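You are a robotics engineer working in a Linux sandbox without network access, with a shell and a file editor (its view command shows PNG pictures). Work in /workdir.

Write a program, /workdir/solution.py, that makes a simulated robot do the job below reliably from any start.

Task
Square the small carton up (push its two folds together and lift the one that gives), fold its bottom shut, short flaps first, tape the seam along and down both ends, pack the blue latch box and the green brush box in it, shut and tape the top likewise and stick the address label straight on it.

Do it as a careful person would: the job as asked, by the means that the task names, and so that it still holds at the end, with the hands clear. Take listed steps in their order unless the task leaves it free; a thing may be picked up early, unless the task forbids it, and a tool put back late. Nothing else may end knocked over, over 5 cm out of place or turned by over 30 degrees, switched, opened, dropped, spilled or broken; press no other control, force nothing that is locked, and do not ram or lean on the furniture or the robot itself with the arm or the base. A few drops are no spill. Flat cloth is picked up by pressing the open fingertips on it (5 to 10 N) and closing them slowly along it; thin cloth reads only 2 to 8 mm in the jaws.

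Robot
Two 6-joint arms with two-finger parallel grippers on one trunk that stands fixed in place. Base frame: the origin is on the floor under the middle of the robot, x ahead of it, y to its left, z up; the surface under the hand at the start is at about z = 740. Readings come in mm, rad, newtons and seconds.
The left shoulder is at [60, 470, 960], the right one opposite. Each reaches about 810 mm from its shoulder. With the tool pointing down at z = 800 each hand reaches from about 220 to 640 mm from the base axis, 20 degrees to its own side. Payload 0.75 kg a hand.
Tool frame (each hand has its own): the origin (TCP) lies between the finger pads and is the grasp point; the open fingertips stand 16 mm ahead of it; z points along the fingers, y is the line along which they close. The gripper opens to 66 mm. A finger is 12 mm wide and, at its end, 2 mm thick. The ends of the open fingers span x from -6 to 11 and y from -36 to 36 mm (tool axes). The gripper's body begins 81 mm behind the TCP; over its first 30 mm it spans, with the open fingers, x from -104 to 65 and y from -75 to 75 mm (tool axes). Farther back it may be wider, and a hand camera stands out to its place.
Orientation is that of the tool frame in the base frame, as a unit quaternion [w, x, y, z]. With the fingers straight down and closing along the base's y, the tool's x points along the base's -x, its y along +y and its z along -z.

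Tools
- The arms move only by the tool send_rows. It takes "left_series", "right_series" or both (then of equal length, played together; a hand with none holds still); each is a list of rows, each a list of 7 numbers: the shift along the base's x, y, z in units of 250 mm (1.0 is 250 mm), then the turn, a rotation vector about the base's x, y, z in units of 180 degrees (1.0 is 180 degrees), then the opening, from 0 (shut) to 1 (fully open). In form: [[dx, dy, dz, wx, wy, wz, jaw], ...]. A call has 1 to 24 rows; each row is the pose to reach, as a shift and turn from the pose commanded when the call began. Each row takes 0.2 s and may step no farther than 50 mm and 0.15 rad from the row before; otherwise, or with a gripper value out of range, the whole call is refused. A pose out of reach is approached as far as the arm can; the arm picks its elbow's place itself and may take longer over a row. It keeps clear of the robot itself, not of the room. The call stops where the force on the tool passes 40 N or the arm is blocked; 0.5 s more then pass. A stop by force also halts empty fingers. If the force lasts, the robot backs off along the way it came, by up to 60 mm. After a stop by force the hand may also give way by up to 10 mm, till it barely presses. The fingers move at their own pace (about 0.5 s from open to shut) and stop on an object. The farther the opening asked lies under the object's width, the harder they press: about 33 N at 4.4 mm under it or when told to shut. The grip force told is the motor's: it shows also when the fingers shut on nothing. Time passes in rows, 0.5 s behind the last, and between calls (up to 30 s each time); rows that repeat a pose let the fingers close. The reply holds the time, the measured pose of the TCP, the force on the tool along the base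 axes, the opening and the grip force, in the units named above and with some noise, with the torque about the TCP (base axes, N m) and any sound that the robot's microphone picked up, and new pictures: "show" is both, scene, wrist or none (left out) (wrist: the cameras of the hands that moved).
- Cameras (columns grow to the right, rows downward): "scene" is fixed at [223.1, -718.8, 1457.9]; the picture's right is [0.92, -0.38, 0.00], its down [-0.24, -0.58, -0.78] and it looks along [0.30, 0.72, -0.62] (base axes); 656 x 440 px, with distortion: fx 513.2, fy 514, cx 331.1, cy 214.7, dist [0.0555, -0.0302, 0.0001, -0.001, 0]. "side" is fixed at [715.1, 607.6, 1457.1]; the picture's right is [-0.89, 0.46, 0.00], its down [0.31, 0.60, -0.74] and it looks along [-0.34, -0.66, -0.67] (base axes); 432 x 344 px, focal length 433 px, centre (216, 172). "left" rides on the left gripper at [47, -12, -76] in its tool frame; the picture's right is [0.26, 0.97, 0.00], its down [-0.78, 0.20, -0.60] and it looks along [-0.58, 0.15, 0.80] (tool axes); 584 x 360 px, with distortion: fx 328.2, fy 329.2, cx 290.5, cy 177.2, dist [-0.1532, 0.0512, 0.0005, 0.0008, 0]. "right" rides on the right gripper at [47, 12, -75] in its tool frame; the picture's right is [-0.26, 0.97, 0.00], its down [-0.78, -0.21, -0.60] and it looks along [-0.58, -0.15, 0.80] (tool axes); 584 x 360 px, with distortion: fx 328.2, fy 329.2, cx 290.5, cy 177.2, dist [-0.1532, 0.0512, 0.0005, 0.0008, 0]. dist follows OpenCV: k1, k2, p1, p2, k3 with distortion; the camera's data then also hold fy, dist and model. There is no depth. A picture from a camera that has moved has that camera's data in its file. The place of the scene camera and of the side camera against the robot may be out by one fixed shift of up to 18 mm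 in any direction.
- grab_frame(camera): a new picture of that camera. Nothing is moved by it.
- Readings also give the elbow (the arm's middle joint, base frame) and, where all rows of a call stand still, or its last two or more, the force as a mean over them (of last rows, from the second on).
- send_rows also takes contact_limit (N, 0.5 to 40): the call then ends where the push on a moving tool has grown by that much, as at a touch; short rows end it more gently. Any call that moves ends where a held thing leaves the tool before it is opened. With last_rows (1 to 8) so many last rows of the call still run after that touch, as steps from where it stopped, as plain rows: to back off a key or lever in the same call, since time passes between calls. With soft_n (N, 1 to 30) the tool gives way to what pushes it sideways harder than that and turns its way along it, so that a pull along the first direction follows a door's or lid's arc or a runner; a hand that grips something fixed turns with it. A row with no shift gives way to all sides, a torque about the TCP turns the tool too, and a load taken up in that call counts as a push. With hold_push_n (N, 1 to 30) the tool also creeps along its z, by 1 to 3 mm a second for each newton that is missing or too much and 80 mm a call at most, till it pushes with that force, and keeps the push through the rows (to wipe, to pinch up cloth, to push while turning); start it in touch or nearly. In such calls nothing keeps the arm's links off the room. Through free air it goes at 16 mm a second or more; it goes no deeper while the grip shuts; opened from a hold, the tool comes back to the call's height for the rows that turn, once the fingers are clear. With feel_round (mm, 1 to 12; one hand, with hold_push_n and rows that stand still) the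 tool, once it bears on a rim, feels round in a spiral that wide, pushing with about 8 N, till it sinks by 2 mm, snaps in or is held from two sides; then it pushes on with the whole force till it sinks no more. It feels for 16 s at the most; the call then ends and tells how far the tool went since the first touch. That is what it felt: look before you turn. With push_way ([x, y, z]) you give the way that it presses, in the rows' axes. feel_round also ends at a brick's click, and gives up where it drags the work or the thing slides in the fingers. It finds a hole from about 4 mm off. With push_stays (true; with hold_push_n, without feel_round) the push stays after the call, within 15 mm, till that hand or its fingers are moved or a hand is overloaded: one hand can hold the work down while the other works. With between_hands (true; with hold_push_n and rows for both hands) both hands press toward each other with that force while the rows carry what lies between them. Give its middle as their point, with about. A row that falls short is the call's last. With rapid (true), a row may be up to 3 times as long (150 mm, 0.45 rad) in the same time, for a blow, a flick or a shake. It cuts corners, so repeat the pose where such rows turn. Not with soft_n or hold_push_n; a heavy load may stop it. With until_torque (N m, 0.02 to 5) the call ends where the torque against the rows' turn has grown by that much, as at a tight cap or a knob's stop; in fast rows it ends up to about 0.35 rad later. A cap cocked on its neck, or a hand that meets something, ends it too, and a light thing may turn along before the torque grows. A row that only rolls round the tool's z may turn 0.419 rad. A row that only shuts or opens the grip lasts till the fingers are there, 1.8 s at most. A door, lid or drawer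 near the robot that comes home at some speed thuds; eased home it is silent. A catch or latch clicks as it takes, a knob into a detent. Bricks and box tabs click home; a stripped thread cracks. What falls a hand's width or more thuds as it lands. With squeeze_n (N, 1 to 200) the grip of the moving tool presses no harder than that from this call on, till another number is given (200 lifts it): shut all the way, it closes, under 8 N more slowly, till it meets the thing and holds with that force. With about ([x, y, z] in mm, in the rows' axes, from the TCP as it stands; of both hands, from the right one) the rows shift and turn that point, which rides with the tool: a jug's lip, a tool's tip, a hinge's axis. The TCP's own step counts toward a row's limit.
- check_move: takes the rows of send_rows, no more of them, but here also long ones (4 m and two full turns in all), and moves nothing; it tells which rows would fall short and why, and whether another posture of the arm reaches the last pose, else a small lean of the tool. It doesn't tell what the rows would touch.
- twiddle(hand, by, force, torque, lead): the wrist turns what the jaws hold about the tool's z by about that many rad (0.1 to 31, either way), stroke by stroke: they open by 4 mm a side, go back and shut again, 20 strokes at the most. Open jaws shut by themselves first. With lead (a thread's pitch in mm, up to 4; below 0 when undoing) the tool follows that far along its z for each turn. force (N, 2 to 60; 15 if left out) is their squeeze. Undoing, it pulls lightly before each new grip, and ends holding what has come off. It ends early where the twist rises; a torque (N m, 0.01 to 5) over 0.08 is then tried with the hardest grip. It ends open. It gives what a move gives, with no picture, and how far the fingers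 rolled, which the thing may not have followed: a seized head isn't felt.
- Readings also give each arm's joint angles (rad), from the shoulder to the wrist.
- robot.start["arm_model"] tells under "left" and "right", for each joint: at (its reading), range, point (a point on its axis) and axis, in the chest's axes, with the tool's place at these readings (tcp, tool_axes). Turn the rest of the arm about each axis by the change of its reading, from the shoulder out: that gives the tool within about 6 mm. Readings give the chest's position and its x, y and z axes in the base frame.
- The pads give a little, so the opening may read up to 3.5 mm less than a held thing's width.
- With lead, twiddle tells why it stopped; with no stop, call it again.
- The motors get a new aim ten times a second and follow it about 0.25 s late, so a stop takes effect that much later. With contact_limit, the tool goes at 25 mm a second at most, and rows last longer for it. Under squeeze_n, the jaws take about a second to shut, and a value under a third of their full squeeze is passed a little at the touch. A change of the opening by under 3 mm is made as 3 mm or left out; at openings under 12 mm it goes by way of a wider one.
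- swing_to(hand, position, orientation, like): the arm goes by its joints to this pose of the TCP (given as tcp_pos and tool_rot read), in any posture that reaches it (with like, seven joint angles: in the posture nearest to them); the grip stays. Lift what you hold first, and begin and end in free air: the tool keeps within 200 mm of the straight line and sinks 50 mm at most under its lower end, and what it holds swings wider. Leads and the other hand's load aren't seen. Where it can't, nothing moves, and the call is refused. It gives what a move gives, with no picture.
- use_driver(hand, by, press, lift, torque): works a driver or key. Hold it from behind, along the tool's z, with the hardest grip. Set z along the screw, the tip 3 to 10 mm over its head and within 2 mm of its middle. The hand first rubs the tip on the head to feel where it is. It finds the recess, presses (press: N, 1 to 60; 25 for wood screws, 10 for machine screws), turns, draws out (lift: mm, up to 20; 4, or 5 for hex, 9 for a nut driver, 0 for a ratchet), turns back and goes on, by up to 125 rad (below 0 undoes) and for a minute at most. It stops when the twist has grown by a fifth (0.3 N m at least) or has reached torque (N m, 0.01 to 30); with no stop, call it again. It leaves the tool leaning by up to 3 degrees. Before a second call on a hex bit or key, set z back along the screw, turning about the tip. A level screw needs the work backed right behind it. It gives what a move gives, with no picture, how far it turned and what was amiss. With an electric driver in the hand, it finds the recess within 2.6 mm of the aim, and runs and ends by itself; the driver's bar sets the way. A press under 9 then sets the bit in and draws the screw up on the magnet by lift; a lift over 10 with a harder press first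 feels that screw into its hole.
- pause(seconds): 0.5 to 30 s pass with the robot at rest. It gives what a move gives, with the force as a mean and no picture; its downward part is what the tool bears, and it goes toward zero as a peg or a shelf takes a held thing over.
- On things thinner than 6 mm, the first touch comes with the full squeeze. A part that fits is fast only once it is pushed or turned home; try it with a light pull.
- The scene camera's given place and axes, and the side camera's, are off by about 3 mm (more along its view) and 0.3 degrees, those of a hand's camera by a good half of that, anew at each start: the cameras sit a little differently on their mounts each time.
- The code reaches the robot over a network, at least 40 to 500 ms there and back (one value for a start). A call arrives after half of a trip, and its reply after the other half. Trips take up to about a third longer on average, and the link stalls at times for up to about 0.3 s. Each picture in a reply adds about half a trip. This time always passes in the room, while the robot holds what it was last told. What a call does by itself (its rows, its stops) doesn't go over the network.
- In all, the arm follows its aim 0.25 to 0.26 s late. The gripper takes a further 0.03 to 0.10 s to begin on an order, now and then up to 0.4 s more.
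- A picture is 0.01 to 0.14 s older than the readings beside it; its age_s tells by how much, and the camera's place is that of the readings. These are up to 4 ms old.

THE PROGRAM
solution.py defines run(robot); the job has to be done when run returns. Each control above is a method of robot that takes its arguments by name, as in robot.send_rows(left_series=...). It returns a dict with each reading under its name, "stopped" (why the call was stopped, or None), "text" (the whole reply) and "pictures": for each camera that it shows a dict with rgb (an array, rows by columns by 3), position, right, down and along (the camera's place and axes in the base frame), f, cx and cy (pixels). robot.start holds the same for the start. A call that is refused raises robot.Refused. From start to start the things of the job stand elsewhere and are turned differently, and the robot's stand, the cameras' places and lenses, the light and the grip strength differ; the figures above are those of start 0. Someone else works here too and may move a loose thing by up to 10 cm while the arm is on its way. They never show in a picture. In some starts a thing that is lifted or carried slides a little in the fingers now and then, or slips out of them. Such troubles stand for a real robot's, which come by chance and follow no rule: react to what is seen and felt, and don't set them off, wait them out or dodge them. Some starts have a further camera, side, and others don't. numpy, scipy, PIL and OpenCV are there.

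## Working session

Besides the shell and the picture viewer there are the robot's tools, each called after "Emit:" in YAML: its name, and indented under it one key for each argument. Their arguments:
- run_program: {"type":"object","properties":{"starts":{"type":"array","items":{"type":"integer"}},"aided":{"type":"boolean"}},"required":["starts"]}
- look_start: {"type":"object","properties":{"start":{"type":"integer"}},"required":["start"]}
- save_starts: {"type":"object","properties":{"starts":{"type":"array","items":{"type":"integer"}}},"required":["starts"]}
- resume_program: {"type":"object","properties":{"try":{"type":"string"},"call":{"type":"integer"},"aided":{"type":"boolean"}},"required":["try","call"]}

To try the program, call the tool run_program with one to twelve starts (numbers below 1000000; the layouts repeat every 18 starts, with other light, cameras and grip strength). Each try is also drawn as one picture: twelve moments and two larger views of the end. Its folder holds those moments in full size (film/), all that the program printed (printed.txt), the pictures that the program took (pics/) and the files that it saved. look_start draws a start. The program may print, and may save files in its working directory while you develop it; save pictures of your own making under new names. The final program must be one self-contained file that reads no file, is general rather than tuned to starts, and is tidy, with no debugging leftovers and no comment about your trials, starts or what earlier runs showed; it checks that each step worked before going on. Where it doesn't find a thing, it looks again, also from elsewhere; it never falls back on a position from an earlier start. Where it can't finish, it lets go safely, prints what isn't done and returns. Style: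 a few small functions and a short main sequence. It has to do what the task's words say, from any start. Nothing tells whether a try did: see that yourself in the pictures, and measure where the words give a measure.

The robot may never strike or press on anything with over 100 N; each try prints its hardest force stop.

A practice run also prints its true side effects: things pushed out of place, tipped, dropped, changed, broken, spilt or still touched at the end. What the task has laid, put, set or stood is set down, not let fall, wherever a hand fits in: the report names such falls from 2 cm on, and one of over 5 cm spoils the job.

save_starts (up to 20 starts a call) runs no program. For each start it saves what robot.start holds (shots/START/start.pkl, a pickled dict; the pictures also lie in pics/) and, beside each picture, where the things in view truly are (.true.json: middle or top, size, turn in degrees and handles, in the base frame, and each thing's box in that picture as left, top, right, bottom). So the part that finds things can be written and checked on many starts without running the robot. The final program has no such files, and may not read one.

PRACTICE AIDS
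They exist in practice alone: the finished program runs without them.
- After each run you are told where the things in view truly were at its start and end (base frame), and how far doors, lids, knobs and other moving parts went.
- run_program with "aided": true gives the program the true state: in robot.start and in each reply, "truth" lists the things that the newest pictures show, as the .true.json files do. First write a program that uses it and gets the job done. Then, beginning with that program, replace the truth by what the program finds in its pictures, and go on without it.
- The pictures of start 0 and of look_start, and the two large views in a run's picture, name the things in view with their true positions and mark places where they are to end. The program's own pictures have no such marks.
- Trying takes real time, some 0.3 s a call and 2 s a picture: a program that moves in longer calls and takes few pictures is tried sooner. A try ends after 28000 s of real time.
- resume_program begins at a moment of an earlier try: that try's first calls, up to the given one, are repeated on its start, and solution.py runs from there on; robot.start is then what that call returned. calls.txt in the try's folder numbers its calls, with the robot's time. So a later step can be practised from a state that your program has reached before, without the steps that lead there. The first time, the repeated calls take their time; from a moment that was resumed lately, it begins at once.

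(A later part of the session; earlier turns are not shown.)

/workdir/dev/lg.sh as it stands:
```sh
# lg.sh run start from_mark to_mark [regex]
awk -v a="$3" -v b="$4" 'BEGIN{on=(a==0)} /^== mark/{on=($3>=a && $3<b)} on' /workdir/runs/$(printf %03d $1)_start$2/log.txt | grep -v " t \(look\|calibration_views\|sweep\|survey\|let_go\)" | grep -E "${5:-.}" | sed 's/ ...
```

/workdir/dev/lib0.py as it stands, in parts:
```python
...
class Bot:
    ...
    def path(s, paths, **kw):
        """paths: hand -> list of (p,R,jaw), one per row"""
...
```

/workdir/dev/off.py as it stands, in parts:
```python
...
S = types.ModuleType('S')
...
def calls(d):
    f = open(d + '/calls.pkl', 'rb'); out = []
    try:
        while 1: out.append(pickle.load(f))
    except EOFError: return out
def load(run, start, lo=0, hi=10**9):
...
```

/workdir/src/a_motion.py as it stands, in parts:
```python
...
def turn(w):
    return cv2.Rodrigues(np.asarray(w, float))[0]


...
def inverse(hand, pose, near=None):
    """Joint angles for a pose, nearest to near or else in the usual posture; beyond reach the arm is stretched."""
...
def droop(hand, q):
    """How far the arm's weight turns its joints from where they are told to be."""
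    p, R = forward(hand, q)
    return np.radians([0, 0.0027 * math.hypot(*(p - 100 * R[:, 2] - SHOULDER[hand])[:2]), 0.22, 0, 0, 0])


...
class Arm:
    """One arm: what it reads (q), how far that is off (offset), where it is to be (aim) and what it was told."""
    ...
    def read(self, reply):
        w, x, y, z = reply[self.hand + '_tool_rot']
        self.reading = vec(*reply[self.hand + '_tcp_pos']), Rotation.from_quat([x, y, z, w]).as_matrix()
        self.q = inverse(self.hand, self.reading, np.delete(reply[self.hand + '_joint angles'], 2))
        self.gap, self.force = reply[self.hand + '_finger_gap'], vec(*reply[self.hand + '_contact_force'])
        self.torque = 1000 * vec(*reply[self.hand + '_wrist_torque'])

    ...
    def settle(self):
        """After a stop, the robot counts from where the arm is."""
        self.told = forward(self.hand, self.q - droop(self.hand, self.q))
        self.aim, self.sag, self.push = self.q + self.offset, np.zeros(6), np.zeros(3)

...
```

```bash
cd /workdir; echo "--- 0"; tail -n 22 runs/050_start0/log.txt | cut -c1-150; echo "--- 13"; W=150 bash dev/lg.sh 50 13 3 4; tail -n 3 runs/050_start13/log.txt | cut -c1-200;  echo "--- 8"; W=150 bash dev/lg.sh 50 8 5 6
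```

```text
--- 0
#65 203s g take_box:1113 L(311 260 753) e(-2 2 1) F(0 1 0) g43 w2 b[0 0 0 ?] t[0 0 0 ?] C(287 16 742) h-87
#66 205s m take_box:1116 L(313 260 812) e(-1 2 0) F(2 -1 -2) g43 w2 b[0 0 0 ?] t[0 0 0 ?] C(287 16 742) h-87
#67 207s t set_box:1123 L(285 306 822) e(-2 1 0) F(-1 0 -1) g43 w2 b[0 0 0 ?] t[0 0 0 ?] C(287 16 742) h-87
#68 208s m set_box:1124 L(284 305 787) e(-3 0 0) F(0 1 -1) g43 w2 b[0 0 0 ?] t[0 0 0 ?] C(287 16 742) h-87
#70 211s m set_box:1126 L(286 307 761) e(-1 2 0) F(-2 2 -1) g43 w2 b[0 0 0 ?] t[0 0 0 ?] C(287 16 742) h-87
#71 213s m set_box:1127 L(287 307 758) e(0 2 0) F(-3 2 -2) g43 w2 b[0 0 0 ?] t[0 0 0 ?] C(287 16 742) h-87
#72 214s m set_box:1128 L(289 307 753) e(1 2 1) F(-2 0 -2) g43 w2 b[0 0 0 ?] t[0 0 0 ?] C(287 16 742) h-87
#73 216s g set_box:1130 L(289 308 753) e(2 3 1) F(-1 0 -2) g50 w2 b[0 0 0 ?] t[0 0 0 ?] C(287 16 742) h-87
#74 218s m set_box:1131 L(290 307 779) e(3 2 2) F(2 -2 0) g50 w2 b[0 0 0 ?] t[0 0 0 ?] C(287 16 742) h-87
#75 219s m set_box:1132 L(289 308 824) e(2 3 2) F(0 0 0) g66 w2 b[0 0 0 ?] t[0 0 0 ?] C(287 16 742) h-87
#77 228s t approach:750 L(511 109 835) e(1 2 6) F(-4 4 -1) g66 w2 b[0 ? 0 ?] t[0 0 0 0] C(287 16 742) h-87
   SEE blue box guess (534 111 10) -> [533.2 110.3   9.7]  True 0.94 210 ('true', [537.0, 102.0, 760.0], -81.0, 0)
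#81 233s m take_box:1110 L(536 109 794) e(2 -1 -1) F(6 -5 0) g66 w2 b[0 0 ? ?] t[0 0 0 0] C(287 16 742) h-87
#85 238s m take_box:1112 L(532 110 767) e(-1 0 7) F(-6 6 -1) g66 w2 b[0 ? 0 ?] t[0 0 0 0] C(287 16 742) h-87
#86 240s g take_box:1113 L(532 110 768) e(-1 -1 8) F(-5 5 -1) g48 w2 b[0 ? 0 ?] t[0 0 0 0] C(287 16 742) h-87
#87 242s m take_box:1116 L(532 109 823) e(-2 -1 3) F(0 0 -2) g48 w2 b[0 0 ? ?] t[0 0 0 0] C(287 16 742) h-87
#89 250s t set_box:1123 L(436 323 831) e(-1 3 1) F(2 -2 -1) g48 w2 b[? 0 ? 0] t[0 0 0 0] C(287 16 742) h-87
#90 251s m set_box:1124 L(437 322 794) e(0 2 -1) F(4 -1 -2) g48 w2 b[0 0 ? 0] t[0 0 0 ?] C(287 16 742) h-87
#92 254s m set_box:1126 L(437 320 773) e(0 -1 4) F(-5 2 -2) g48 w2 b[0 0 ? 0] t[0 0 0 ?] C(287 16 742) h-87
#93 255s m set_box:1127 L(439 320 772) e(2 0 6) F(-1 1 1) g48 w2 b[0 0 ? 0] t[0 0 0 ?] C(287 16 742) h-87
#94 257s m set_box:1128 L(440 318 769) e(2 -2 9) F(-7 3 6) g48 w2 b[0 0 ? 0] t[0 0 0 ?] C(287 16 742) h-87
FAILED make room : the blue box has not got to its place
--- 13
   SEE carton guess (455 -85 -90) -> [452.5 -66.6 -68.4] [89.1] False -0.04 840 w81 b[0 0 1 0] t[1 0 1 0] c(212 -169 966) h69 z[-0.99, 0.04, 0.1]
   SEE carton guess (305 -155 -118) -> [ 295.9 -174.9 -126.4] [82.] False 0.56 70 w81 b[0 0 1 0] t[1 0 1 0] c(212 -169 966) h69 z[-0.99, 0.04, 0.1]
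FAILED square the carton up : the carton is not to be seen as it should be
--- 8
== mark 5 call 147 fold the bottom shut
#149 379s t fold_short_flaps:1319 L(287 -38 1014) e(0 1 -1) F(0 -3 0) g63 w89 b[0 0 -34 -36] c(371 -113 866) h137
#151 382s m fold_short_flaps:1321 L(289 -40 963) e(2 0 8) F(1 -1 0) g63 w89 b[0 0 -34 -36] c(371 -113 866) h137
#152 384s g fold_short_flaps:1322 L(288 -40 963) e(2 0 8) F(-2 4 0) g3 w89 b[0 -5 -34 -36] c(376 -116 867) h138
#153 385s m fold_short_flaps:1323 L(288 -38 963) e(1 0 8) F(-2 5 0) g3 w89 b[0 -5 -34 -36] c(377 -113 867) h138
#154 388s t fold_short_flaps:1325 R(490 -227 1005) e(-2 -2 1) F(0 0 -1) g63 w88 b[0 -5 -34 -36] c(376 -113 867) h139
#155 389s m push:1297 R(491 -227 963) e(-1 -1 0) F(3 1 0) g63 w88 b[0 -5 -34 -36] c(377 -113 867) h139
#156 392s m push:1297 R(447 -187 942) e(2 -5 6) F(-1 -4 2) g66 w88 b[52 -3 -34 -36] c(374 -112 867) h138
#157 394s m crease:1304 L(286 -38 963) e(-2 0 8) F(0 -5 6) g3 w88 b[52 -3 -34 -36] c(374 -111 866) h138
#158 396s m push:1297 R(442 -181 897) e(-1 -1 3) F(-2 -2 1) g66 w87 b[104 -5 -34 -36] c(375 -113 867) h138
#159 398s m push:1297 R(447 -185 872) e(-3 0 2) F(-4 -2 -1) g66 w87 b[130 -5 -34 -36] c(376 -113 867) h138
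  #160 STOP row 1 (right hand): the held thing left the tool; the commanded pose is now the
#160 399s g crease:1310 R(450 -189 873) e(0 0 0) F(3 2 0) g17 w88 b[162 -4 -34 -36] c(376 -112 868) h138
#162 404s m crease:1312 R(433 -171 891) e(1 -1 0) F(1 0 1) g66 w88 b[107 -5 -34 -36] c(376 -113 868) h138
#163 407s g fold_short_flaps:1327 L(288 -38 965) e(0 0 10) F(-1 4 -1) g66 w88 b[107 -1 -34 -36] c(376 -112 866) h138
#164 409s m fold_short_flaps:1328 L(247 -4 1008) e(-1 0 4) F(2 -4 2) g66 w88 b[107 -1 -34 -36] c(376 -112 866) h138
#165 410s m push:1297 L(246 -3 969) e(-2 2 6) F(-1 0 0) g66 w88 b[107 -1 -34 -36] c(376 -112 866) h138
#166 413s m push:1297 L(292 -50 951) e(-3 -1 15) F(-4 6 0) g66 w87 b[107 45 -34 -36] c(377 -115 866) h139
#167 415s m push:1297 L(298 -53 913) e(2 -3 19) F(3 -6 7) g66 w87 b[107 86 -34 -36] c(376 -114 867) h139
#168 417s m push:1297 L(295 -49 942) e(0 -1 6) F(4 -9 3) g66 w87 b[107 54 -34 -36] c(376 -114 866) h139
#169 420s m push:1297 L(298 -52 909) e(2 -2 15) F(2 -6 4) g66 w88 b[106 91 -34 -36] c(376 -114 866) h138
#170 422s m push:1297 L(295 -49 943) e(0 0 6) F(4 -9 3) g66 w88 b[106 53 -34 -36] c(376 -114 866) h139
#171 424s m push:1297 L(298 -52 905) e(2 -2 11) F(2 -5 4) g66 w88 b[106 96 -34 -36] c(376 -114 866) h138
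#172 426s m push:1297 L(293 -46 883) e(3 -2 12) F(2 -5 4) g66 w88 b[106 126 -34 -36] c(376 -114 866) h139
FAILED fold the bottom shut : a short flap does not fold down
```

```bash
cd /workdir && echo "--- 17"; W=150 bash dev/lg.sh 50 17 6 10 | tail -n 75
```

```text
--- 17
#223 571s m roll:1387 R(498 -133 1107) e(-3 2 0) F(-2 -2 1) g22 w88 b[92 91 90 90] c(374 -67 866) h143
#224 573s m roll:1387 R(475 -116 1104) e(-2 2 -1) F(6 2 7) g22 w88 b[92 91 90 90] c(374 -67 866) h143
#225 575s m tape:1461 L(370 -62 946) e(2 0 1) F(2 -7 1) g33 w88 b[92 91 90 90] c(374 -67 866) h143
#226 577s m tape:1462 L(352 0 975) e(1 0 0) F(0 -2 0) g33 w88 b[92 91 90 90] c(374 -67 866) h143
#228 584s t tape:1463 L(424 11 968) e(3 1 -2) F(5 -3 2) g0 w88 b[92 91 90 90] c(375 -67 866) h143
#229 586s m hold_down:1394 L(406 -13 935) e(2 1 -1) F(1 -1 0) g0 w88 b[92 91 90 90] c(375 -67 866) h143
#230 588s m hold_down:1395 L(403 -14 924) e(0 0 3) F(-2 2 20) g0 w88 b[92 91 90 90] c(373 -69 866) h143
#231 591s m roll:1387 R(394 -58 1113) e(1 -2 1) F(0 -1 4) g22 w88 b[92 91 90 90] c(373 -69 866) h143
#232 596s m roll:1387 R(254 49 1086) e(1 0 -4) F(1 -6 -3) g23 w88 b[92 91 90 90] c(373 -69 866) h143
#233 600s m roll:1387 R(200 89 1054) e(1 0 -3) F(0 7 2) g22 w88 b[92 91 90 90] c(373 -69 866) h143
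#234 601s m roll:1387 R(194 93 1054) e(1 0 -3) F(-1 10 2) g22 w88 b[92 91 90 90] c(373 -69 866) h143
#235 603s m roll:1387 R(189 97 1055) e(1 -1 -2) F(2 -9 -4) g22 w88 b[92 91 90 90] c(373 -69 866) h143
#236 604s m roll:1387 R(181 101 1052) e(-3 0 -4) F(1 -4 -5) g22 w88 b[92 91 90 90] c(373 -69 866) h143
#237 606s m roll:1387 R(177 105 1050) e(-1 0 -6) F(0 2 -4) g22 w88 b[92 91 90 90] c(373 -69 866) h143
#238 609s m roll:1387 R(177 105 1021) e(-1 -1 -4) F(-1 2 -5) g22 w88 b[92 91 90 90] c(373 -69 866) h143
#239 610s m roll:1387 R(180 103 1022) e(0 -1 -4) F(-2 -7 -6) g24 w88 b[92 91 90 90] c(373 -69 866) h143
#240 612s m roll:1387 R(180 103 1002) e(1 -2 -2) F(-5 8 -3) g24 w88 b[92 91 90 90] c(374 -69 866) h143
#241 614s m roll:1387 R(185 100 1014) e(2 -2 -2) F(-1 -7 -8) g24 w88 b[92 91 90 90] c(374 -70 866) h143
  #242 heard: snap
#242 617s m roll:1387 R(210 82 1035) e(3 -1 -6) F(-1 -4 -8) g23 w88 b[92 91 90 90] c(374 -70 866) h143
#243 619s m roll:1387 R(179 103 1040) e(0 -1 0) F(1 -10 -8) g23 w88 b[92 91 90 90] c(374 -70 866) h143
#244 621s m tape:1466 L(406 -14 944) e(2 0 -2) F(-1 1 -2) g0 w88 b[92 91 90 90] c(375 -68 866) h143
#245 623s m tape:1467 L(459 110 1004) e(2 1 -1) F(-1 1 -2) g66 w88 b[92 91 90 90] c(375 -68 866) h143
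#246 628s t tape:1468 L(311 371 1001) e(1 1 1) F(-2 2 -1) g66 w88 b[92 91 90 90] c(374 -68 866) h143
#247 630s m put_gun_back:1375 R(178 104 1081) e(0 -1 1) F(0 -10 -9) g23 w88 b[92 91 90 90] c(374 -68 866) h143
#250 647s t put_gun_back:1376 R(491 -544 925) e(2 -1 -2) F(1 0 -6) g22 w88 b[92 91 90 ?] c(375 -68 866) h144
#251 652s m put_gun_back:1377 R(492 -543 771) e(3 0 0) F(-1 0 -4) g22 w88 b[? 91 90 ?] c(375 -68 866) h143
#252 654s m put_gun_back:1379 R(489 -543 751) e(0 0 -1) F(-3 1 2) g22 w88 b[? 91 90 ?] c(375 -68 866) h143
#253 656s g put_gun_back:1380 R(490 -543 751) e(1 1 0) F(-2 1 0) g66 w88 b[? 91 90 ?] c(375 -68 866) h143
#254 658s m put_gun_back:1381 R(491 -543 841) e(2 0 -1) F(2 -1 0) g66 w88 b[92 91 90 ?] c(375 -68 866) h143
   SEE carton guess (375 -68 143) -> [375.  -66.6 144.4] [85.5 86.2 88.2 82.9 88.4] True 0.95 2611 w88 b[92 91 90 90] c(374 -68 866) h143
== mark 7 call 263 turn the carton over
#265 684s t turn_over:1487 L(325 92 936) e(1 2 -4) F(-1 2 -2) g66 R(426 -223 938) e(0 0 -2) F(2 1 0) g66 w88 b[92 91 90 90] c(374 -68 866) h143
#266 688s m turn_over:1488 L(327 78 841) e(1 2 -3) F(1 1 0) g66 R(424 -208 841) e(0 0 -3) F(-2 0 -1) g66 w88 b[92 91 90 90] c(374 -68 866) h143
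#271 696s m turn_over:1490 L(336 33 851) e(2 0 7) F(-6 20 5) g66 R(417 -167 844) e(1 -1 0) F(1 -16 3) g66 w88 b[92 91 90 90] c(376 -68 866) h144
#272 698s m turn_over:1491 L(335 33 872) e(1 0 2) F(-4 14 -2) g66 R(417 -166 870) e(1 0 0) F(3 -14 -2) g66 w88 b[92 91 90 90] c(375 -68 890) h145
#274 705s m turn_over:1492 L(336 31 947) e(-3 -1 -2) F(-3 8 -3) g66 R(409 -163 960) e(-2 3 -1) F(4 -6 -1) g66 w88 b[91 90 90 90] c(354 -74 954) h109 z
#276 713s m turn_over:1493 L(365 38 840) e(3 -2 5) F(0 10 -1) g66 R(387 -171 836) e(-1 2 0) F(3 -11 -2) g66 w88 b[90 90 90 90] c(374 -67 819) h65 z[-0
#277 715s m turn_over:1494 L(366 39 817) e(4 -1 4) F(-1 10 -2) g66 R(388 -170 815) e(0 3 3) F(1 -11 2) g66 w88 b[90 90 90 90] c(376 -66 797) h64 z[-0.
#278 716s m turn_over:1495 L(360 49 817) e(1 0 2) F(1 1 0) g66 R(392 -182 814) e(2 0 0) F(-2 1 -1) g66 w87 b[90 90 90 90] c(372 -67 792) h65 z+1
#279 722s m turn_over:1496 L(341 97 961) e(-1 2 1) F(1 -2 2) g66 R(408 -228 961) e(0 0 1) F(1 -1 0) g66 w87 b[90 90 90 90] c(372 -67 792) h65 z+1
   SEE carton guess (375 -67 65) -> [371.8 -66.1  64.6] [92.   1.   4.   2.4  3.5] True 0.95 1484 w87 b[90 90 90 90] c(372 -67 792) h65 z+1
#284 734s t turn_over:1499 L(309 373 1001) e(-2 3 1) F(1 1 1) g66 w87 b[90 90 90 90] c(372 -67 792) h65 z+1
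#285 738s t turn_over:1500 R(303 -34 942) e(0 0 -1) F(1 1 1) g54 w87 b[90 90 90 90] c(372 -67 792) h65 z+1
#286 740s m turn_over:1501 R(302 -34 871) e(0 -1 -2) F(2 2 0) g54 w87 b[90 90 90 90] c(372 -67 792) h65 z+1
#287 742s g turn_over:1502 R(303 -34 871) e(0 -1 -2) F(2 4 0) g2 w87 b[90 90 90 90] c(373 -67 792) h65 z+1
#288 747s m turn_over:1504 R(335 -18 872) e(1 -1 -1) F(-5 -6 -3) g2 w87 b[90 90 90 90] c(382 42 794) h144 z+1
#289 749s g turn_over:1505 R(336 -18 872) e(1 -1 -1) F(0 -1 -1) g40 w87 b[90 90 90 90] c(382 42 792) h144 z+1
#290 751s m turn_over:1506 R(336 -18 942) e(1 -1 -1) F(0 -1 -2) g40 w87 b[90 90 90 90] c(382 42 792) h144 z+1
   SEE carton guess (380 45 144) -> [382.2  43.8 144. ] [90.6  1.9  1.5  1.6  0.4] True 0.95 1526 w87 b[90 90 90 90] c(382 42 792) h144 z+1
== mark 8 call 295 open the top out
#297 765s t splay:1277 L(399 128 938) e(0 2 -1) F(1 -3 -1) g60 R(366 -41 936) e(0 -2 -3) F(1 0 -2) g61 w87 b[90 90 90 90] c(382 42 792) h144 z+1
#301 771s m splay:1279 L(399 127 887) e(0 1 0) F(0 -1 -2) g60 R(366 -39 888) e(0 0 1) F(-1 -1 -2) g61 w87 b[90 90 90 90] c(382 42 792) h144 z+1
#302 773s m splay:1280 L(399 127 887) e(0 1 0) F(0 1 0) g2 R(366 -39 889) e(1 0 2) F(0 -1 0) g2 w87 b[90 90 90 90] c(382 43 793) h145 z+1
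#303 774s m splay:1282 L(399 127 895) e(0 1 0) F(-2 3 -2) g2 R(366 -39 895) e(1 0 0) F(2 2 -1) g2 w87 b[90 90 90 90] c(382 44 800) h145 z+1
#304 776s m splay:1283 L(396 130 888) e(-1 2 1) F(-2 4 -3) g2 R(364 -36 888) e(0 1 1) F(2 3 2) g2 w87 b[90 90 90 90] c(380 46 793) h145 z+1
#306 784s m splay:1285 L(427 164 862) e(6 4 5) F(4 6 2) g3 R(343 -69 861) e(3 1 4) F(-4 -9 3) g3 w88 b[90 90 90 90] c(385 48 792) h144 z+1
#308 790s m splay:1287 L(417 154 877) e(3 3 2) F(0 4 0) g3 R(349 -60 877) e(3 1 2) F(-2 -4 0) g2 w88 b[90 90 90 90] c(382 47 792) h145 z+1
#309 791s m splay:1288 L(413 150 878) e(0 -1 3) F(1 2 -1) g32 R(348 -59 878) e(2 2 3) F(1 0 0) g32 w88 b[90 90 90 90] c(382 47 792) h145 z+1
#310 795s m splay:1289 L(416 156 975) e(-1 0 3) F(2 -1 1) g32 R(343 -67 974) e(0 -1 2) F(-2 -2 -2) g32 w88 b[90 90 90 90] c(382 47 792) h145 z+1
   SEE carton guess (380 45 144) -> [382.4  47.9 144. ] [ 92.1 -34.7   1.1 -40.2   2. ] True 0.97 1372 w88 b[90 90 90 90] c(382 47 792) h145 z+1
== mark 9 call 315 pack the green box
#316 804s t pack:1155 R(309 -370 1003) e(-1 0 3) F(-2 -2 -2) g66 w88 b[? 90 90 90] c(383 47 792) h145 z+1
#317 808s t approach:750 L(496 240 823) e(0 -1 2) F(1 0 0) g66 w88 b[90 90 90 90] c(382 47 792) h145 z+1
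   SEE green box guess (516 226 144) -> [514.7 227.4 143.8]  True 0.94 217 (true [515.0 225.0 756.0] -126.0 0)
#320 811s m take_box:1110 L(515 227 787) e(0 0 0) F(-2 1 -1) g66 w88 b[90 90 90 90] c(382 47 792) h145 z+1
#321 813s m take_box:1112 L(513 227 750) e(-2 0 -2) F(-1 0 -1) g66 w88 b[90 90 90 90] c(382 47 792) h145 z+1
#322 815s g take_box:1113 L(514 227 751) e(-1 -1 -1) F(0 -1 0) g44 w88 b[90 90 90 90] c(382 47 792) h145 z+1
#323 816s m take_box:1116 L(515 227 810) e(0 0 -2) F(-2 1 -2) g44 w88 b[90 90 90 90] c(382 47 792) h145 z+1
#325 824s t set_box:1123 L(345 60 927) e(-1 2 -1) F(-3 3 -3) g44 w88 b[90 90 90 90] c(382 47 792) h145 z+1
#326 826s m set_box:1124 L(346 58 842) e(0 0 -1) F(2 -3 -1) g44 w88 b[90 90 90 90] c(382 47 792) h145 z+1
#327 828s m set_box:1126 L(351 46 800) e(4 -11 33) F(-1 1 25) g44 w88 b[90 90 90 90] c(355 63 833) h145 z[0.41 0.06 0.91]
#328 829s m set_box:1127 L(352 44 800) e(5 -13 36) F(-4 4 25) g44 w88 b[90 90 90 90] c(355 62 832) h145 z[0.41 0.07 0.91]
#329 831s m set_box:1128 L(353 41 800) e(7 -16 42) F(1 -4 30) g44 w88 b[90 90 90 90] c(355 61 831) h145 z[0.4 0.08 0.91]
FAILED pack the green box : the green box has not got to its place
```

```bash
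cd /workdir && W=165 bash dev/lg.sh 50 13 2 3 | sed 's/ b\[[^]]*\] t\[[^]]*\]//' | head -48; sed -n 1,60p dev/off.py
```

```text
== mark 2 call 80 square the carton up
   SEE carton guess (441 -62 -91) -> [439.6 -61.3 -90.6] [2.2] True 0.99 1519 w2 C(445 -55 742) h-90
#85 261s t drag:1176 R(437 -137 789) e(-2 -1 -5) F(1 0 -1) g66 w2 C(445 -55 742) h-90
#86 264s m drag:1177 R(435 -138 752) e(-3 -1 -1) F(-10 -8 9) g66 w2 C(446 -54 742) h-90
#87 266s m drag:1178 R(451 -162 751) e(-4 6 -1) F(-2 3 11) g65 w2 C(460 -78 742) h-89
#88 268s m drag:1179 R(454 -168 788) e(-1 0 -5) F(3 2 -2) g66 w2 C(460 -78 742) h-89
   SEE carton guess (452 -85 -91) -> [454.9 -84.6 -89.9] [2.4] True 0.99 1351 w2 C(460 -78 742) h-89
#93 286s t raise_fold:1200 L(454 42 820) e(-1 1 0) F(2 -2 -2) g0 R(456 -326 824) e(-2 1 -3) F(-3 -1 -3) g66 w2 C(460 -78 742) h-89
#94 288s m raise_fold:1201 L(454 39 756) e(-1 -1 1) F(2 -1 0) g0 R(456 -325 763) e(-2 0 -2) F(-5 -2 0) g66 w2 C(460 -78 742) h-89
#97 293s m raise_fold:1204 L(453 40 739) e(-2 1 -1) F(-1 1 6) g0 R(454 -326 746) e(-3 -1 -2) F(-6 -2 20) g65 w2 C(460 -78 742) h-89
#98 295s m raise_fold:1206 L(455 38 740) e(0 4 0) F(-5 7 6) g0 R(457 -318 753) e(0 0 -2) F(3 1 -2) g66 w2 C(460 -78 742) h-89
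#99 296s m keep_level:1188 R(457 -318 756) e(0 0 -2) F(1 1 -2) g66 w2 C(460 -78 742) h-89
#100 298s m raise_fold:1208 L(453 29 740) e(-2 1 0) F(0 6 1) g0 R(458 -309 757) e(0 3 0) F(0 -4 -1) g66 w2 C(461 -77 742) h-89
#101 300s m keep_level:1188 R(459 -310 757) e(1 3 1) F(2 -4 1) g66 w2 C(461 -77 742) h-89
#102 301s m keep_level:1188 R(459 -309 757) e(1 3 2) F(1 -6 2) g66 w2 C(461 -77 742) h-89
#103 303s m keep_level:1188 R(459 -310 756) e(1 3 3) F(-2 -4 3) g66 w2 C(461 -77 742) h-89
#104 304s m raise_fold:1210 L(453 28 740) e(-2 0 0) F(0 16 0) g0 R(459 -309 756) e(1 3 3) F(1 -15 2) g66 w2 C(461 -77 742) h-89
#105 307s m raise_fold:1212 L(453 27 740) e(-2 0 0) F(0 16 -1) g0 R(459 -306 785) e(1 3 0) F(1 -15 0) g66 w13 C(461 -78 742) h-89
#106 310s m raise_fold:1215 L(453 27 740) e(-2 0 0) F(3 1 1) g0 R(457 -294 822) e(0 -2 -1) F(1 -6 0) g66 w27 C(460 -78 743) h-89
#107 312s m raise_fold:1215 L(453 27 740) e(-2 0 0) F(4 3 0) g0 R(458 -269 855) e(0 -1 1) F(-3 -5 0) g66 w44 C(460 -78 742) h-89
#108 315s m raise_fold:1215 L(453 28 740) e(-2 0 0) F(2 2 1) g0 R(457 -236 881) e(0 1 3) F(2 -3 1) g66 w61 C(460 -78 742) h-89
#109 317s m raise_fold:1215 L(453 27 740) e(-2 0 0) F(2 3 2) g0 R(458 -199 896) e(0 2 3) F(1 -3 4) g66 w76 c(461 -97 813) h91
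#110 319s m raise_fold:1215 L(453 28 740) e(-1 1 0) F(2 4 1) g0 R(458 -164 901) e(0 -1 3) F(-4 -7 -1) g66 w90 c(461 -79 820) h91
#111 321s m bend_walls:1225 R(458 -166 898) e(0 0 7) F(1 0 17) g66 w89 c(461 -80 819) h91
#112 323s m bend_walls:1226 L(455 58 780) e(0 1 0) F(2 -2 -1) g0 w88 c(461 -80 818) h91
#113 327s t bend_walls:1228 L(309 373 1002) e(-2 3 2) F(-2 0 0) g66 w88 c(461 -80 818) h91
#114 332s m bend_walls:1229 R(462 -73 855) e(5 -7 7) F(3 -2 18) g66 w135 C(465 -96 742) h-90
#116 345s m bend_walls:1231 R(457 -166 902) e(0 0 -3) F(7 4 2) g66 w118 C(461 -176 759) h-89
#117 347s m bend_walls:1232 R(457 -167 947) e(0 -1 -3) F(3 3 1) g66 w109 c(459 -139 849) h92 z[-0.56 0.83 -0.0]
   SEE carton guess (455 -85 -90) -> [453.9 -89.4 -90.4] [86.3] False 0.07 35 w86 c(438 -244 880) h152 z[-0.8 0.6 0.02]
   SEE carton guess (465 -225 -55) -> [ 462.6 -218.1  -51.6] [94.6] False 0.78 182 w86 c(438 -244 880) h152 z[-0.8 0.6 0.02]
   SEE carton guess (455 -85 -90) -> [454.6 -90.  -87.8] [85.8] False -0.10 7 w83 c(420 -332 882) h133 z[-0.53 0.84 0.11]
   SEE carton guess (565 -215 -132) -> [ 569.  -222.4 -155.5] [90.4] False 0.52 133 w83 c(420 -332 882) h133 z[-0.53 0.84 0.11]
   SEE carton guess (455 -85 -90) -> [452.5 -66.6 -68.4] [89.1] False -0.04 840 w81 b[0 0 1 0] c(212 -169 966) h69 z[-0.99 0.04 0.1]
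   SEE carton guess (305 -155 -118) -> [ 295.9 -174.9 -126.4] [82.] False 0.56 70 w81 b[0 0 1 0] c(212 -169 966) h69 z[-0.99 0.04 0.1]
FAILED square the carton up : the carton is not to be seen as it should be
"""offline loading of views"""
import sys, glob, pickle, json, types, time
import numpy as np, cv2
S = types.ModuleType('S')
for f in sorted(glob.glob('/workdir/src/[a-d]_*.py')): exec(compile(open(f).read(), f, 'exec'), S.__dict__)
np.set_printoptions(precision=1, suppress=True, linewidth=200)
def calls(d):
    f = open(d + '/calls.pkl', 'rb'); out = []
    try:
        while 1: out.append(pickle.load(f))
    except EOFError: return out
def load(run, start, lo=0, hi=10**9):
    d = '/workdir/runs/%03d_start%d' % (run, start) if isinstance(run, int) else run; C = calls(d)
    st = pickle.load(open('/workdir/shots/%d/start.pkl' % start, 'rb')) if 'left' not in C[0][2].get('pictures', {}) else C[0][2]
    arms = {h: S.Arm(h, st) for h in S.HANDS}; views = []; truth = {}
    marks = sorted(glob.glob(d + '/mark_*.pkl')) or sorted(glob.glob('/workdir/runs/*_start%d/mark_1.pkl' % start))
    if marks:
        for h in S.HANDS: arms[h].lens = pickle.load(open(marks[-1], 'rb'))['arms'][h]['lens']
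    files = {h: [f for f in sorted(glob.glob(d + '/pics/*_%s.png' % h))] for h in S.HANDS}
    pos = {f: json.load(open(f[:-4] + '.json'))['position'] for h in files for f in files[h]}
    for i, (n, k, r, x) in enumerate(C):
        truth.update({t['name']: t for t in r.get('truth', [])})
        if 'left_tcp_pos' in r:
            for a in arms.values(): a.read(r)
        if n == 'grab_frame' and k['camera'] in S.HANDS:
            h = k['camera']; p = dict(r['pictures'][h]); f = [f for f in files[h] if np.allclose(pos[f], p['position'], atol=.11)][0]; files[h].remove(f)
            num = x['n'] if x else i
            if not lo <= num <= hi: continue
            if x: arms[h].offset, arms[h].askew = x['cal'][h]
            p['rgb'] = cv2.imread(f)[:, :, ::-1]; v = S.View(arms[h], p); v.who, v.file, v.picture, v.n, v.truth = x and [w[0] for w in x['who']], f, p, num, dict(truth); views.append(v)
    return arms, views, truth
PAL = dict(table=(150, 110, 70), grey=(70, 70, 70), tan=(110, 160, 200), blue=(255, 0, 0), green=(0, 200, 0), yellow=(0, 255, 255), orange=(0, 120, 255), white=(255, 255, 255))
def classes(v):
    im = np.uint8(v.rgb[:, :, ::-1] * .96).copy()
    for n, c in PAL.items(): im[v.shows[n]] = c
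    return im
def tile(ims, cols, scale, out='/workdir/tmp/a.png'):
    ims = list(ims); ims += [np.zeros_like(ims[0])] * (-len(ims) % cols)
    cv2.imwrite(out, cv2.resize(np.vstack([np.hstack(ims[i:i + cols]) for i in range(0, len(ims), cols)]), None, fx=scale, fy=scale, interpolation=cv2.INTER_AREA if scale < 1 else cv2.INTER_CUBIC))
def overlay(v, *solids, gamma=.7):
    im = np.uint8(255 * (v.rgb[:, :, ::-1] / 264) ** gamma).copy()
    for s in solids: cv2.drawContours(im, cv2.findContours(v.draw(s), cv2.RETR_LIST, cv2.CHAIN_APPROX_NONE)[0], -1, (0, 0, 255), 1)
    return im
```

```bash
cd /workdir && ls runs/050_start13/film runs/050_start13/pics | tail -n 32 | tr '\n' ' '; python3 - <<'EOF'
import cv2, glob, numpy as np
d='/workdir/runs/050_start13/'
f=sorted(glob.glob(d+'pics/*_right.png'))[-3:]
ims=[cv2.resize(cv2.imread(x),(584,360)) for x in f]
s=sorted(glob.glob(d+'pics/*_scene.png'))[-1]
ims.append(cv2.resize(cv2.imread(s),(584,360)))
cv2.imwrite('tmp/a.png',np.vstack([np.hstack(ims[:2]),np.hstack(ims[2:])]))
EOF
for r in 48:13 48:8 48:17 50:8 50:17; do echo $r; W=140 bash dev/lg.sh ${r%:*} ${r#*:} 2 3 bend_walls | sed 's/ b\[[^]]*\] t\[[^]]*\]//' | grep " R("; done
```

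```text
063_right.json 063_right.png 066_right.json 066_right.png 068_right.json 068_right.png 074_right.json 074_right.png 078_scene.json 078_scene.png 084_left.json 084_left.png 104_scene.json 104_scene.png 108_right.json 108_right.png 118_right.json 118_right.png 150_left.json 150_left.png 151_right.json 151_right.png 153_left.json 153_left.png 154_right.json 154_right.png 157_left.json 157_left.png 158_right.json 158_right.png 159_scene.json 159_scene.png 48:13
#107 304s m bend_walls:1197 R(460 -149 899) e(1 1 7) F(3 0 16) g66 w90 c(462 -65 820) h90
#110 315s m bend_walls:1201 R(466 -57 856) e(6 -7 9) F(-1 -4 13) g66 w135
#112 327s m bend_walls:1203 R(461 -152 904) e(1 -1 -1) F(2 1 -1) g66 w92 c(460 -89 819) h90
#113 329s m bend_walls:1204 R(460 -152 950) e(0 -2 0) F(7 6 2) g66 w92 c(460 -89 819) h90
48:8
#91 241s m bend_walls:1197 R(482 -117 898) e(-1 2 6) F(4 2 16) g66 w90 c(467 -38 819) h100
#94 250s m bend_walls:1201 R(472 -29 854) e(7 -10 7) F(-8 -12 9) g66 w135 C(469 -57 742) h-80
#96 262s m bend_walls:1203 R(482 -120 903) e(0 -1 -2) F(8 5 1) g66 w92 c(467 -61 819) h100
#97 264s m bend_walls:1204 R(482 -121 954) e(0 -2 4) F(-6 -4 -3) g66 w92 c(467 -61 819) h100
48:17
#96 269s m bend_walls:1197 R(424 -200 899) e(0 2 7) F(1 0 17) g66 w90 c(400 -125 819) h103
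#99 279s m bend_walls:1201 R(408 -111 855) e(7 -7 8) F(-2 -8 15) g66 w135 C(405 -143 742) h-77
#101 291s m bend_walls:1203 R(423 -203 906) e(0 -1 1) F(0 0 0) g66 w92 c(402 -145 819) h103
#102 293s m bend_walls:1204 R(424 -202 953) e(0 -1 2) F(0 0 0) g66 w92 c(402 -145 819) h103
50:8
#97 255s m bend_walls:1225 R(481 -118 899) e(-1 0 7) F(-1 -3 11) g66 w89 c(468 -38 820) h101
#100 265s m bend_walls:1229 R(472 -29 855) e(8 -9 8) F(8 3 17) g66 w135 C(473 -56 742) h-80
#102 277s m bend_walls:1231 R(480 -121 904) e(-1 -2 -1) F(0 -1 -1) g66 w92 c(470 -62 819) h100
#103 279s m bend_walls:1232 R(481 -120 948) e(0 -2 -2) F(5 3 1) g66 w92 c(470 -62 819) h100
50:17
#105 279s m bend_walls:1225 R(423 -199 898) e(0 2 7) F(-3 -2 18) g66 w90 c(401 -126 819) h104
#108 289s m bend_walls:1229 R(407 -112 855) e(7 -9 8) F(-2 -6 16) g66 w135 C(408 -143 742) h-77
#110 302s m bend_walls:1231 R(424 -202 905) e(1 -1 0) F(2 2 0) g66 w92 c(406 -146 819) h103
#111 303s m bend_walls:1232 R(423 -203 951) e(0 -2 0) F(-1 -1 -2) g66 w92 c(406 -146 819) h103
```

View /workdir/tmp/a.png

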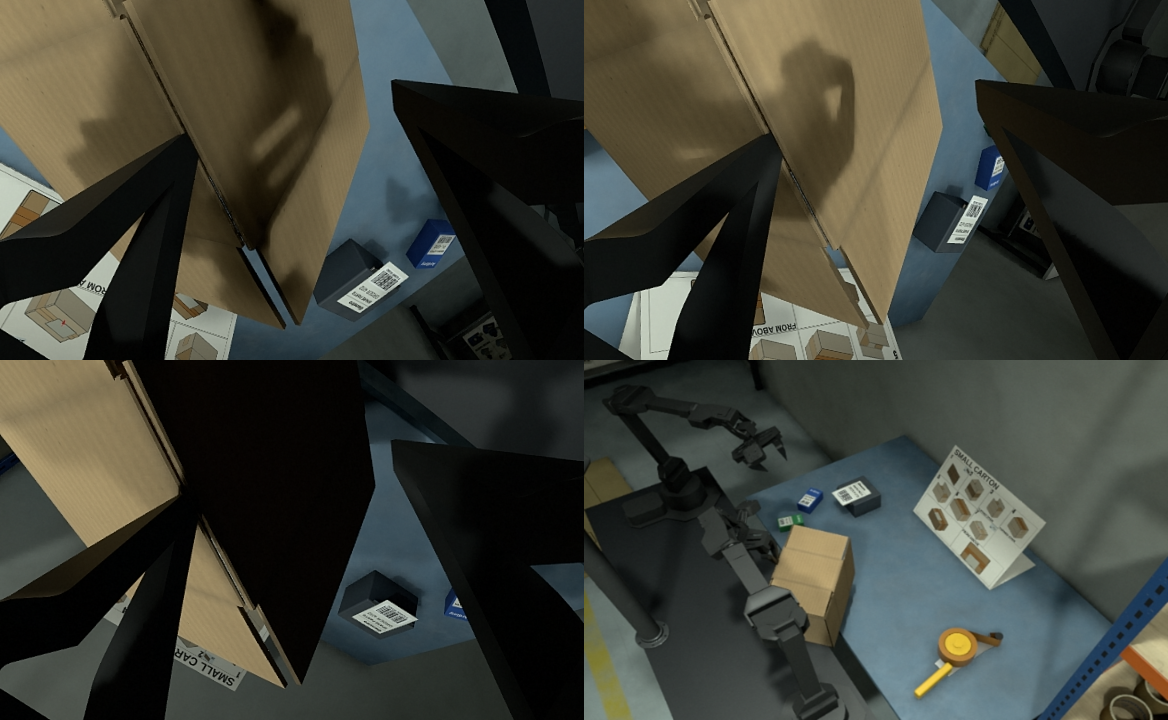

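```bash
cd /workdir && cat > dev/fric.py <<'EOF'
import sys; sys.path.insert(0,'/workdir/dev')
from off import *
def seqs(run, start, hi=60):
    C = calls('/workdir/runs/%03d_start%d' % (run, start)); st = pickle.load(open('/workdir/shots/%d/start.pkl' % (start % 18), 'rb'))
    st = dict(C[0][2], pictures=st['pictures']); out = {}
    for h in S.HANDS:
        a = S.Arm(h, st); told = a.told; q = a.q.copy(); D = []
        for n, k, r, x in C[1:hi]:
            if r.get('stopped'): break
            if n == 'send_rows' and k.get(h + '_series'):
                Q = []
                for row in k[h + '_series']:
                    p = told[0] + 250 * np.array(row[:3]), S.turn(np.array(row[3:6]) * np.pi) @ told[1]; q = S.inverse(h, p, q); Q.append(q)
                told = p; a.read(r); D.append((np.array(Q), a.q.copy(), S.droop(h, a.q)))
        out[h] = D
    return out
if __name__ == '__main__':
  for rs in sys.argv[1:]:
    run, start = map(int, rs.split(':'))
    for h, D in seqs(run, start).items():
        txt = ''
        for j in range(6):
            res = []
            for L in np.radians(np.arange(0, 3, .05)):
                y = D[0][0][0, j]; e = []
                for Q, q, d in D:
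                    for c in Q[:, j]: y = np.clip(y, c - L, c + L)
                    e.append(q[j] - d[j] - y)
                e = np.degrees(e[1:]); res.append((np.std(e), np.degrees(L), np.mean(e)))
            s, L, m = min(res); txt += ' | L%.2f m%+.2f s%.2f' % (L, m, s)
        print(start, h[0], len(D), txt)
EOF
python3 dev/fric.py 50:0 50:8 50:13 50:17 48:13 48:8; ls runs/044_start1
```

```text
0 l 21  | L0.15 m-0.01 s0.22 | L1.00 m+0.13 s0.51 | L0.30 m+0.00 s0.94 | L0.30 m-0.11 s0.51 | L0.30 m-0.17 s0.78 | L0.20 m+0.04 s0.51
0 r 18  | L0.25 m+0.05 s0.30 | L0.80 m+0.01 s0.29 | L0.50 m+0.16 s0.43 | L0.15 m+0.08 s0.61 | L0.45 m-0.15 s0.60 | L0.25 m+0.11 s0.59
8 l 21  | L0.10 m+0.04 s0.15 | L1.00 m+0.07 s0.29 | L0.40 m-0.01 s0.46 | L0.75 m+0.10 s0.64 | L0.25 m-0.11 s0.52 | L0.10 m+0.01 s0.73
8 r 18  | L0.00 m+0.03 s0.27 | L0.85 m+0.12 s0.35 | L0.40 m+0.16 s0.37 | L0.05 m+0.38 s0.89 | L0.20 m-0.07 s0.52 | L0.50 m-0.39 s0.85
13 l 21  | L0.15 m-0.01 s0.15 | L0.85 m+0.01 s0.29 | L0.35 m+0.10 s0.41 | L0.05 m+0.05 s0.82 | L0.20 m+0.05 s0.51 | L0.50 m-0.12 s0.73
13 r 18  | L0.10 m-0.04 s0.25 | L0.90 m+0.22 s0.26 | L0.30 m+0.06 s0.35 | L0.05 m+0.21 s0.64 | L0.00 m-0.17 s0.57 | L0.15 m-0.01 s0.59
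17 l 19  | L0.10 m-0.06 s0.18 | L1.00 m-0.00 s0.30 | L0.50 m+0.22 s0.37 | L0.30 m+0.03 s0.72 | L0.25 m-0.25 s0.48 | L0.10 m-0.19 s0.62
17 r 20  | L0.10 m-0.04 s0.25 | L0.90 m+0.16 s0.25 | L0.35 m+0.04 s0.34 | L0.05 m+0.10 s0.61 | L0.35 m-0.22 s0.51 | L0.30 m+0.04 s0.72
13 l 21  | L0.10 m-0.03 s0.17 | L0.90 m-0.04 s0.34 | L0.00 m+0.19 s0.45 | L0.00 m+0.12 s0.83 | L0.35 m-0.02 s0.58 | L0.30 m-0.13 s0.80
13 r 18  | L0.15 m-0.04 s0.25 | L1.00 m+0.10 s0.36 | L0.55 m+0.10 s0.43 | L0.05 m+0.15 s0.81 | L0.45 m-0.18 s0.58 | L0.30 m-0.00 s0.83
8 l 20  | L0.10 m+0.02 s0.20 | L1.05 m+0.08 s0.38 | L0.45 m-0.09 s0.45 | L0.80 m+0.22 s0.71 | L0.30 m-0.02 s0.51 | L0.10 m+0.05 s0.79
8 r 18  | L0.25 m+0.01 s0.27 | L1.00 m+0.02 s0.36 | L0.50 m+0.21 s0.39 | L0.25 m+0.06 s0.95 | L0.50 m-0.31 s0.46 | L0.30 m+0.03 s0.94
calls.pkl
calls.txt
film
film.png
log.txt
pics
printed.txt
solution.py
```

```bash
cd /workdir && cat > tmp/t.py <<'EOF'
import sys; sys.path.insert(0,'/workdir/dev')
from off import *
run, start, h, lo, hi = int(sys.argv[1]), int(sys.argv[2]), sys.argv[3], int(sys.argv[4]), int(sys.argv[5])
C = calls('/workdir/runs/%03d_start%d' % (run, start)); st = pickle.load(open('/workdir/shots/%d/start.pkl' % (start % 18), 'rb'))
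st = dict(C[0][2], pictures=st['pictures']); a = S.Arm(h, st); told = a.told; q = a.q.copy(); prev = a.q
np.set_printoptions(precision=2, suppress=True)
for n, k, r, x in C[1:]:
    if n == 'send_rows' and k.get(h + '_series'):
        Q = []
        for row in k[h + '_series']:
            p = told[0] + 250 * np.array(row[:3]), S.turn(np.array(row[3:6]) * np.pi) @ told[1]; q = S.inverse(h, p, q); Q.append(q)
        told = p; a.read(r)
        if r.get('stopped'): a.settle(); told = a.told
        Q = np.array(Q); f = lambda v: ' '.join('%6.2f' % u for u in np.degrees(v))
        if lo <= x['n'] <= hi: print(x['n'], len(Q), 'q', f(a.q[1:3]), ' moved', f((a.q - prev)[1:3]), ' lead', f((Q[-2] - Q[-1])[1:3]), ' q-cmd-droop', f((a.q - Q[-1] - S.droop(h, a.q))[1:3]), x['who'][-2][0], x['who'][-3][0])
        prev = a.q
EOF
python3 tmp/t.py 50 0 left 57 95; python3 tmp/t.py 50 8 left 146 166
```

```text
58 13 q  -0.66 118.76  moved  23.66  -4.38  lead  -1.86   0.33  q-cmd-droop  -0.82   0.78 send play
59 12 q  16.52 115.02  moved  17.18  -3.74  lead   1.20  -0.53  q-cmd-droop   0.73  -0.55 send play
60 3 q  16.10 115.25  moved  -0.42   0.23  lead  -1.20   0.53  q-cmd-droop   0.83  -0.71 send play
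62 5 q  19.31 119.49  moved   3.21   4.25  lead   1.20   0.53  q-cmd-droop   1.08  -0.94 send play
63 3 q  18.65 120.33  moved  -0.66   0.83  lead  -1.20   0.53  q-cmd-droop   0.82  -0.50 send play
64 5 q  23.94 121.00  moved   5.29   0.67  lead   1.20   0.53  q-cmd-droop   0.62  -0.30 send play
65 4 q  23.99 120.91  moved   0.05  -0.09  lead   0.00   0.00  q-cmd-droop   0.67  -0.39 grip g
66 6 q  14.75 119.68  moved  -9.23  -1.23  lead  -1.20  -0.53  q-cmd-droop   0.55  -0.32 send play
67 7 q   6.51 129.75  moved  -8.24  10.07  lead  -1.20   0.53  q-cmd-droop   0.46  -0.15 send play
68 4 q  12.63 130.81  moved   6.12   1.06  lead   1.20   0.53  q-cmd-droop   0.82  -0.47 send play
69 3 q  12.68 130.70  moved   0.05  -0.11  lead   0.76  -0.53  q-cmd-droop   0.80  -0.38 send play
70 4 q  17.24 131.30  moved   4.56   0.59  lead   1.20   0.53  q-cmd-droop   0.68  -0.25 send play
71 3 q  17.85 131.07  moved   0.62  -0.23  lead   1.20   0.08  q-cmd-droop   0.74  -0.50 send play
72 4 q  18.87 131.12  moved   1.02   0.05  lead   1.20   0.09  q-cmd-droop   0.63  -0.47 send play
73 4 q  18.88 131.06  moved   0.01  -0.07  lead   0.00   0.00  q-cmd-droop   0.64  -0.54 grip g
74 5 q  14.05 130.82  moved  -4.83  -0.24  lead  -1.20  -0.53  q-cmd-droop   0.41  -0.50 send play
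75 5 q   6.31 129.37  moved  -7.74  -1.45  lead  -1.20  -0.53  q-cmd-droop   0.19  -0.32 send play
76 17 q  25.08  89.88  moved  18.77 -39.49  lead  -1.42   2.37  q-cmd-droop  -0.89   0.60 send play
77 17 q  45.95  59.14  moved  20.87 -30.74  lead   1.20   0.53  q-cmd-droop  -0.37   0.79 send play
78 3 q  46.99  57.69  moved   1.04  -1.46  lead   1.20  -0.53  q-cmd-droop  -0.20   0.28 send play
79 3 q  47.24  57.52  moved   0.25  -0.16  lead   1.20   0.37  q-cmd-droop  -0.08   0.04 send play
81 5 q  54.00  51.79  moved   6.76  -5.73  lead   1.20  -0.53  q-cmd-droop   0.25  -0.18 send play
82 3 q  54.05  52.64  moved   0.05   0.85  lead  -1.20   0.53  q-cmd-droop   0.58   0.34 send play
83 3 q  53.73  52.60  moved  -0.32  -0.04  lead  -1.20  -0.53  q-cmd-droop   0.56   0.55 send play
84 3 q  53.42  52.49  moved  -0.32  -0.11  lead  -0.96  -0.53  q-cmd-droop   0.33   0.67 send play
85 5 q  55.78  53.72  moved   2.37   1.23  lead   1.20   0.53  q-cmd-droop  -0.38   0.97 send play
86 4 q  55.64  53.84  moved  -0.15   0.13  lead   0.00   0.00  q-cmd-droop  -0.53   1.09 grip g
87 6 q  51.38  51.01  moved  -4.25  -2.83  lead  -1.20  -0.53  q-cmd-droop   0.12   0.58 send play
88 13 q  30.12  78.82  moved -21.26  27.82  lead   1.89  -3.29  q-cmd-droop   1.72  -0.15 send play
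89 13 q  16.76 111.68  moved -13.36  32.85  lead   1.20   0.53  q-cmd-droop   0.01   1.05 send play
90 4 q  21.78 112.78  moved   5.02   1.10  lead   1.20   0.53  q-cmd-droop   0.58   0.74 send play
91 3 q  21.74 112.37  moved  -0.04  -0.40  lead  -0.43  -0.53  q-cmd-droop   0.57   0.53 send play
92 4 q  24.92 112.83  moved   3.18   0.46  lead   1.20   0.53  q-cmd-droop   0.13   0.44 send play
93 3 q  25.04 112.85  moved   0.11   0.02  lead   1.20   0.13  q-cmd-droop  -0.19   0.43 send play
94 4 q  25.61 112.77  moved   0.58  -0.08  lead   1.20   0.19  q-cmd-droop  -0.50   0.29 send play
148 13 q  25.33  53.07  moved   5.46   1.18  lead  -0.44  -0.09  q-cmd-droop  -1.35   0.59 send play
149 13 q  30.37  53.37  moved   5.04   0.31  lead   1.20   0.53  q-cmd-droop   0.46   0.49 send play
150 3 q  29.88  53.99  moved  -0.49   0.62  lead  -1.20   0.53  q-cmd-droop   0.27   0.62 send play
151 5 q  40.29  44.41  moved  10.41  -9.59  lead   1.20  -0.53  q-cmd-droop  -0.06  -0.08 send play
152 4 q  40.27  44.42  moved  -0.02   0.02  lead   0.00   0.00  q-cmd-droop  -0.08  -0.06 grip g
153 3 q  39.73  45.34  moved  -0.54   0.91  lead  -1.20   0.53  q-cmd-droop  -0.25   0.19 send play
157 3 q  39.78  45.35  moved   0.05   0.01  lead  -0.49   0.39  q-cmd-droop  -0.14   0.10 send play
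163 4 q  40.02  44.48  moved   0.23  -0.86  lead   0.00   0.00  q-cmd-droop   0.09  -0.77 grip g
164 6 q  25.20  61.83  moved -14.82  17.34  lead  -1.20   0.53  q-cmd-droop  -0.03   0.45 send play
165 4 q  25.02  69.52  moved  -0.18   7.69  lead   1.20   0.53  q-cmd-droop  -0.43   0.85 send play
166 11 q  39.76  47.87  moved  14.74 -21.65  lead   1.20  -0.53  q-cmd-droop  -0.63  -0.35 send play
```

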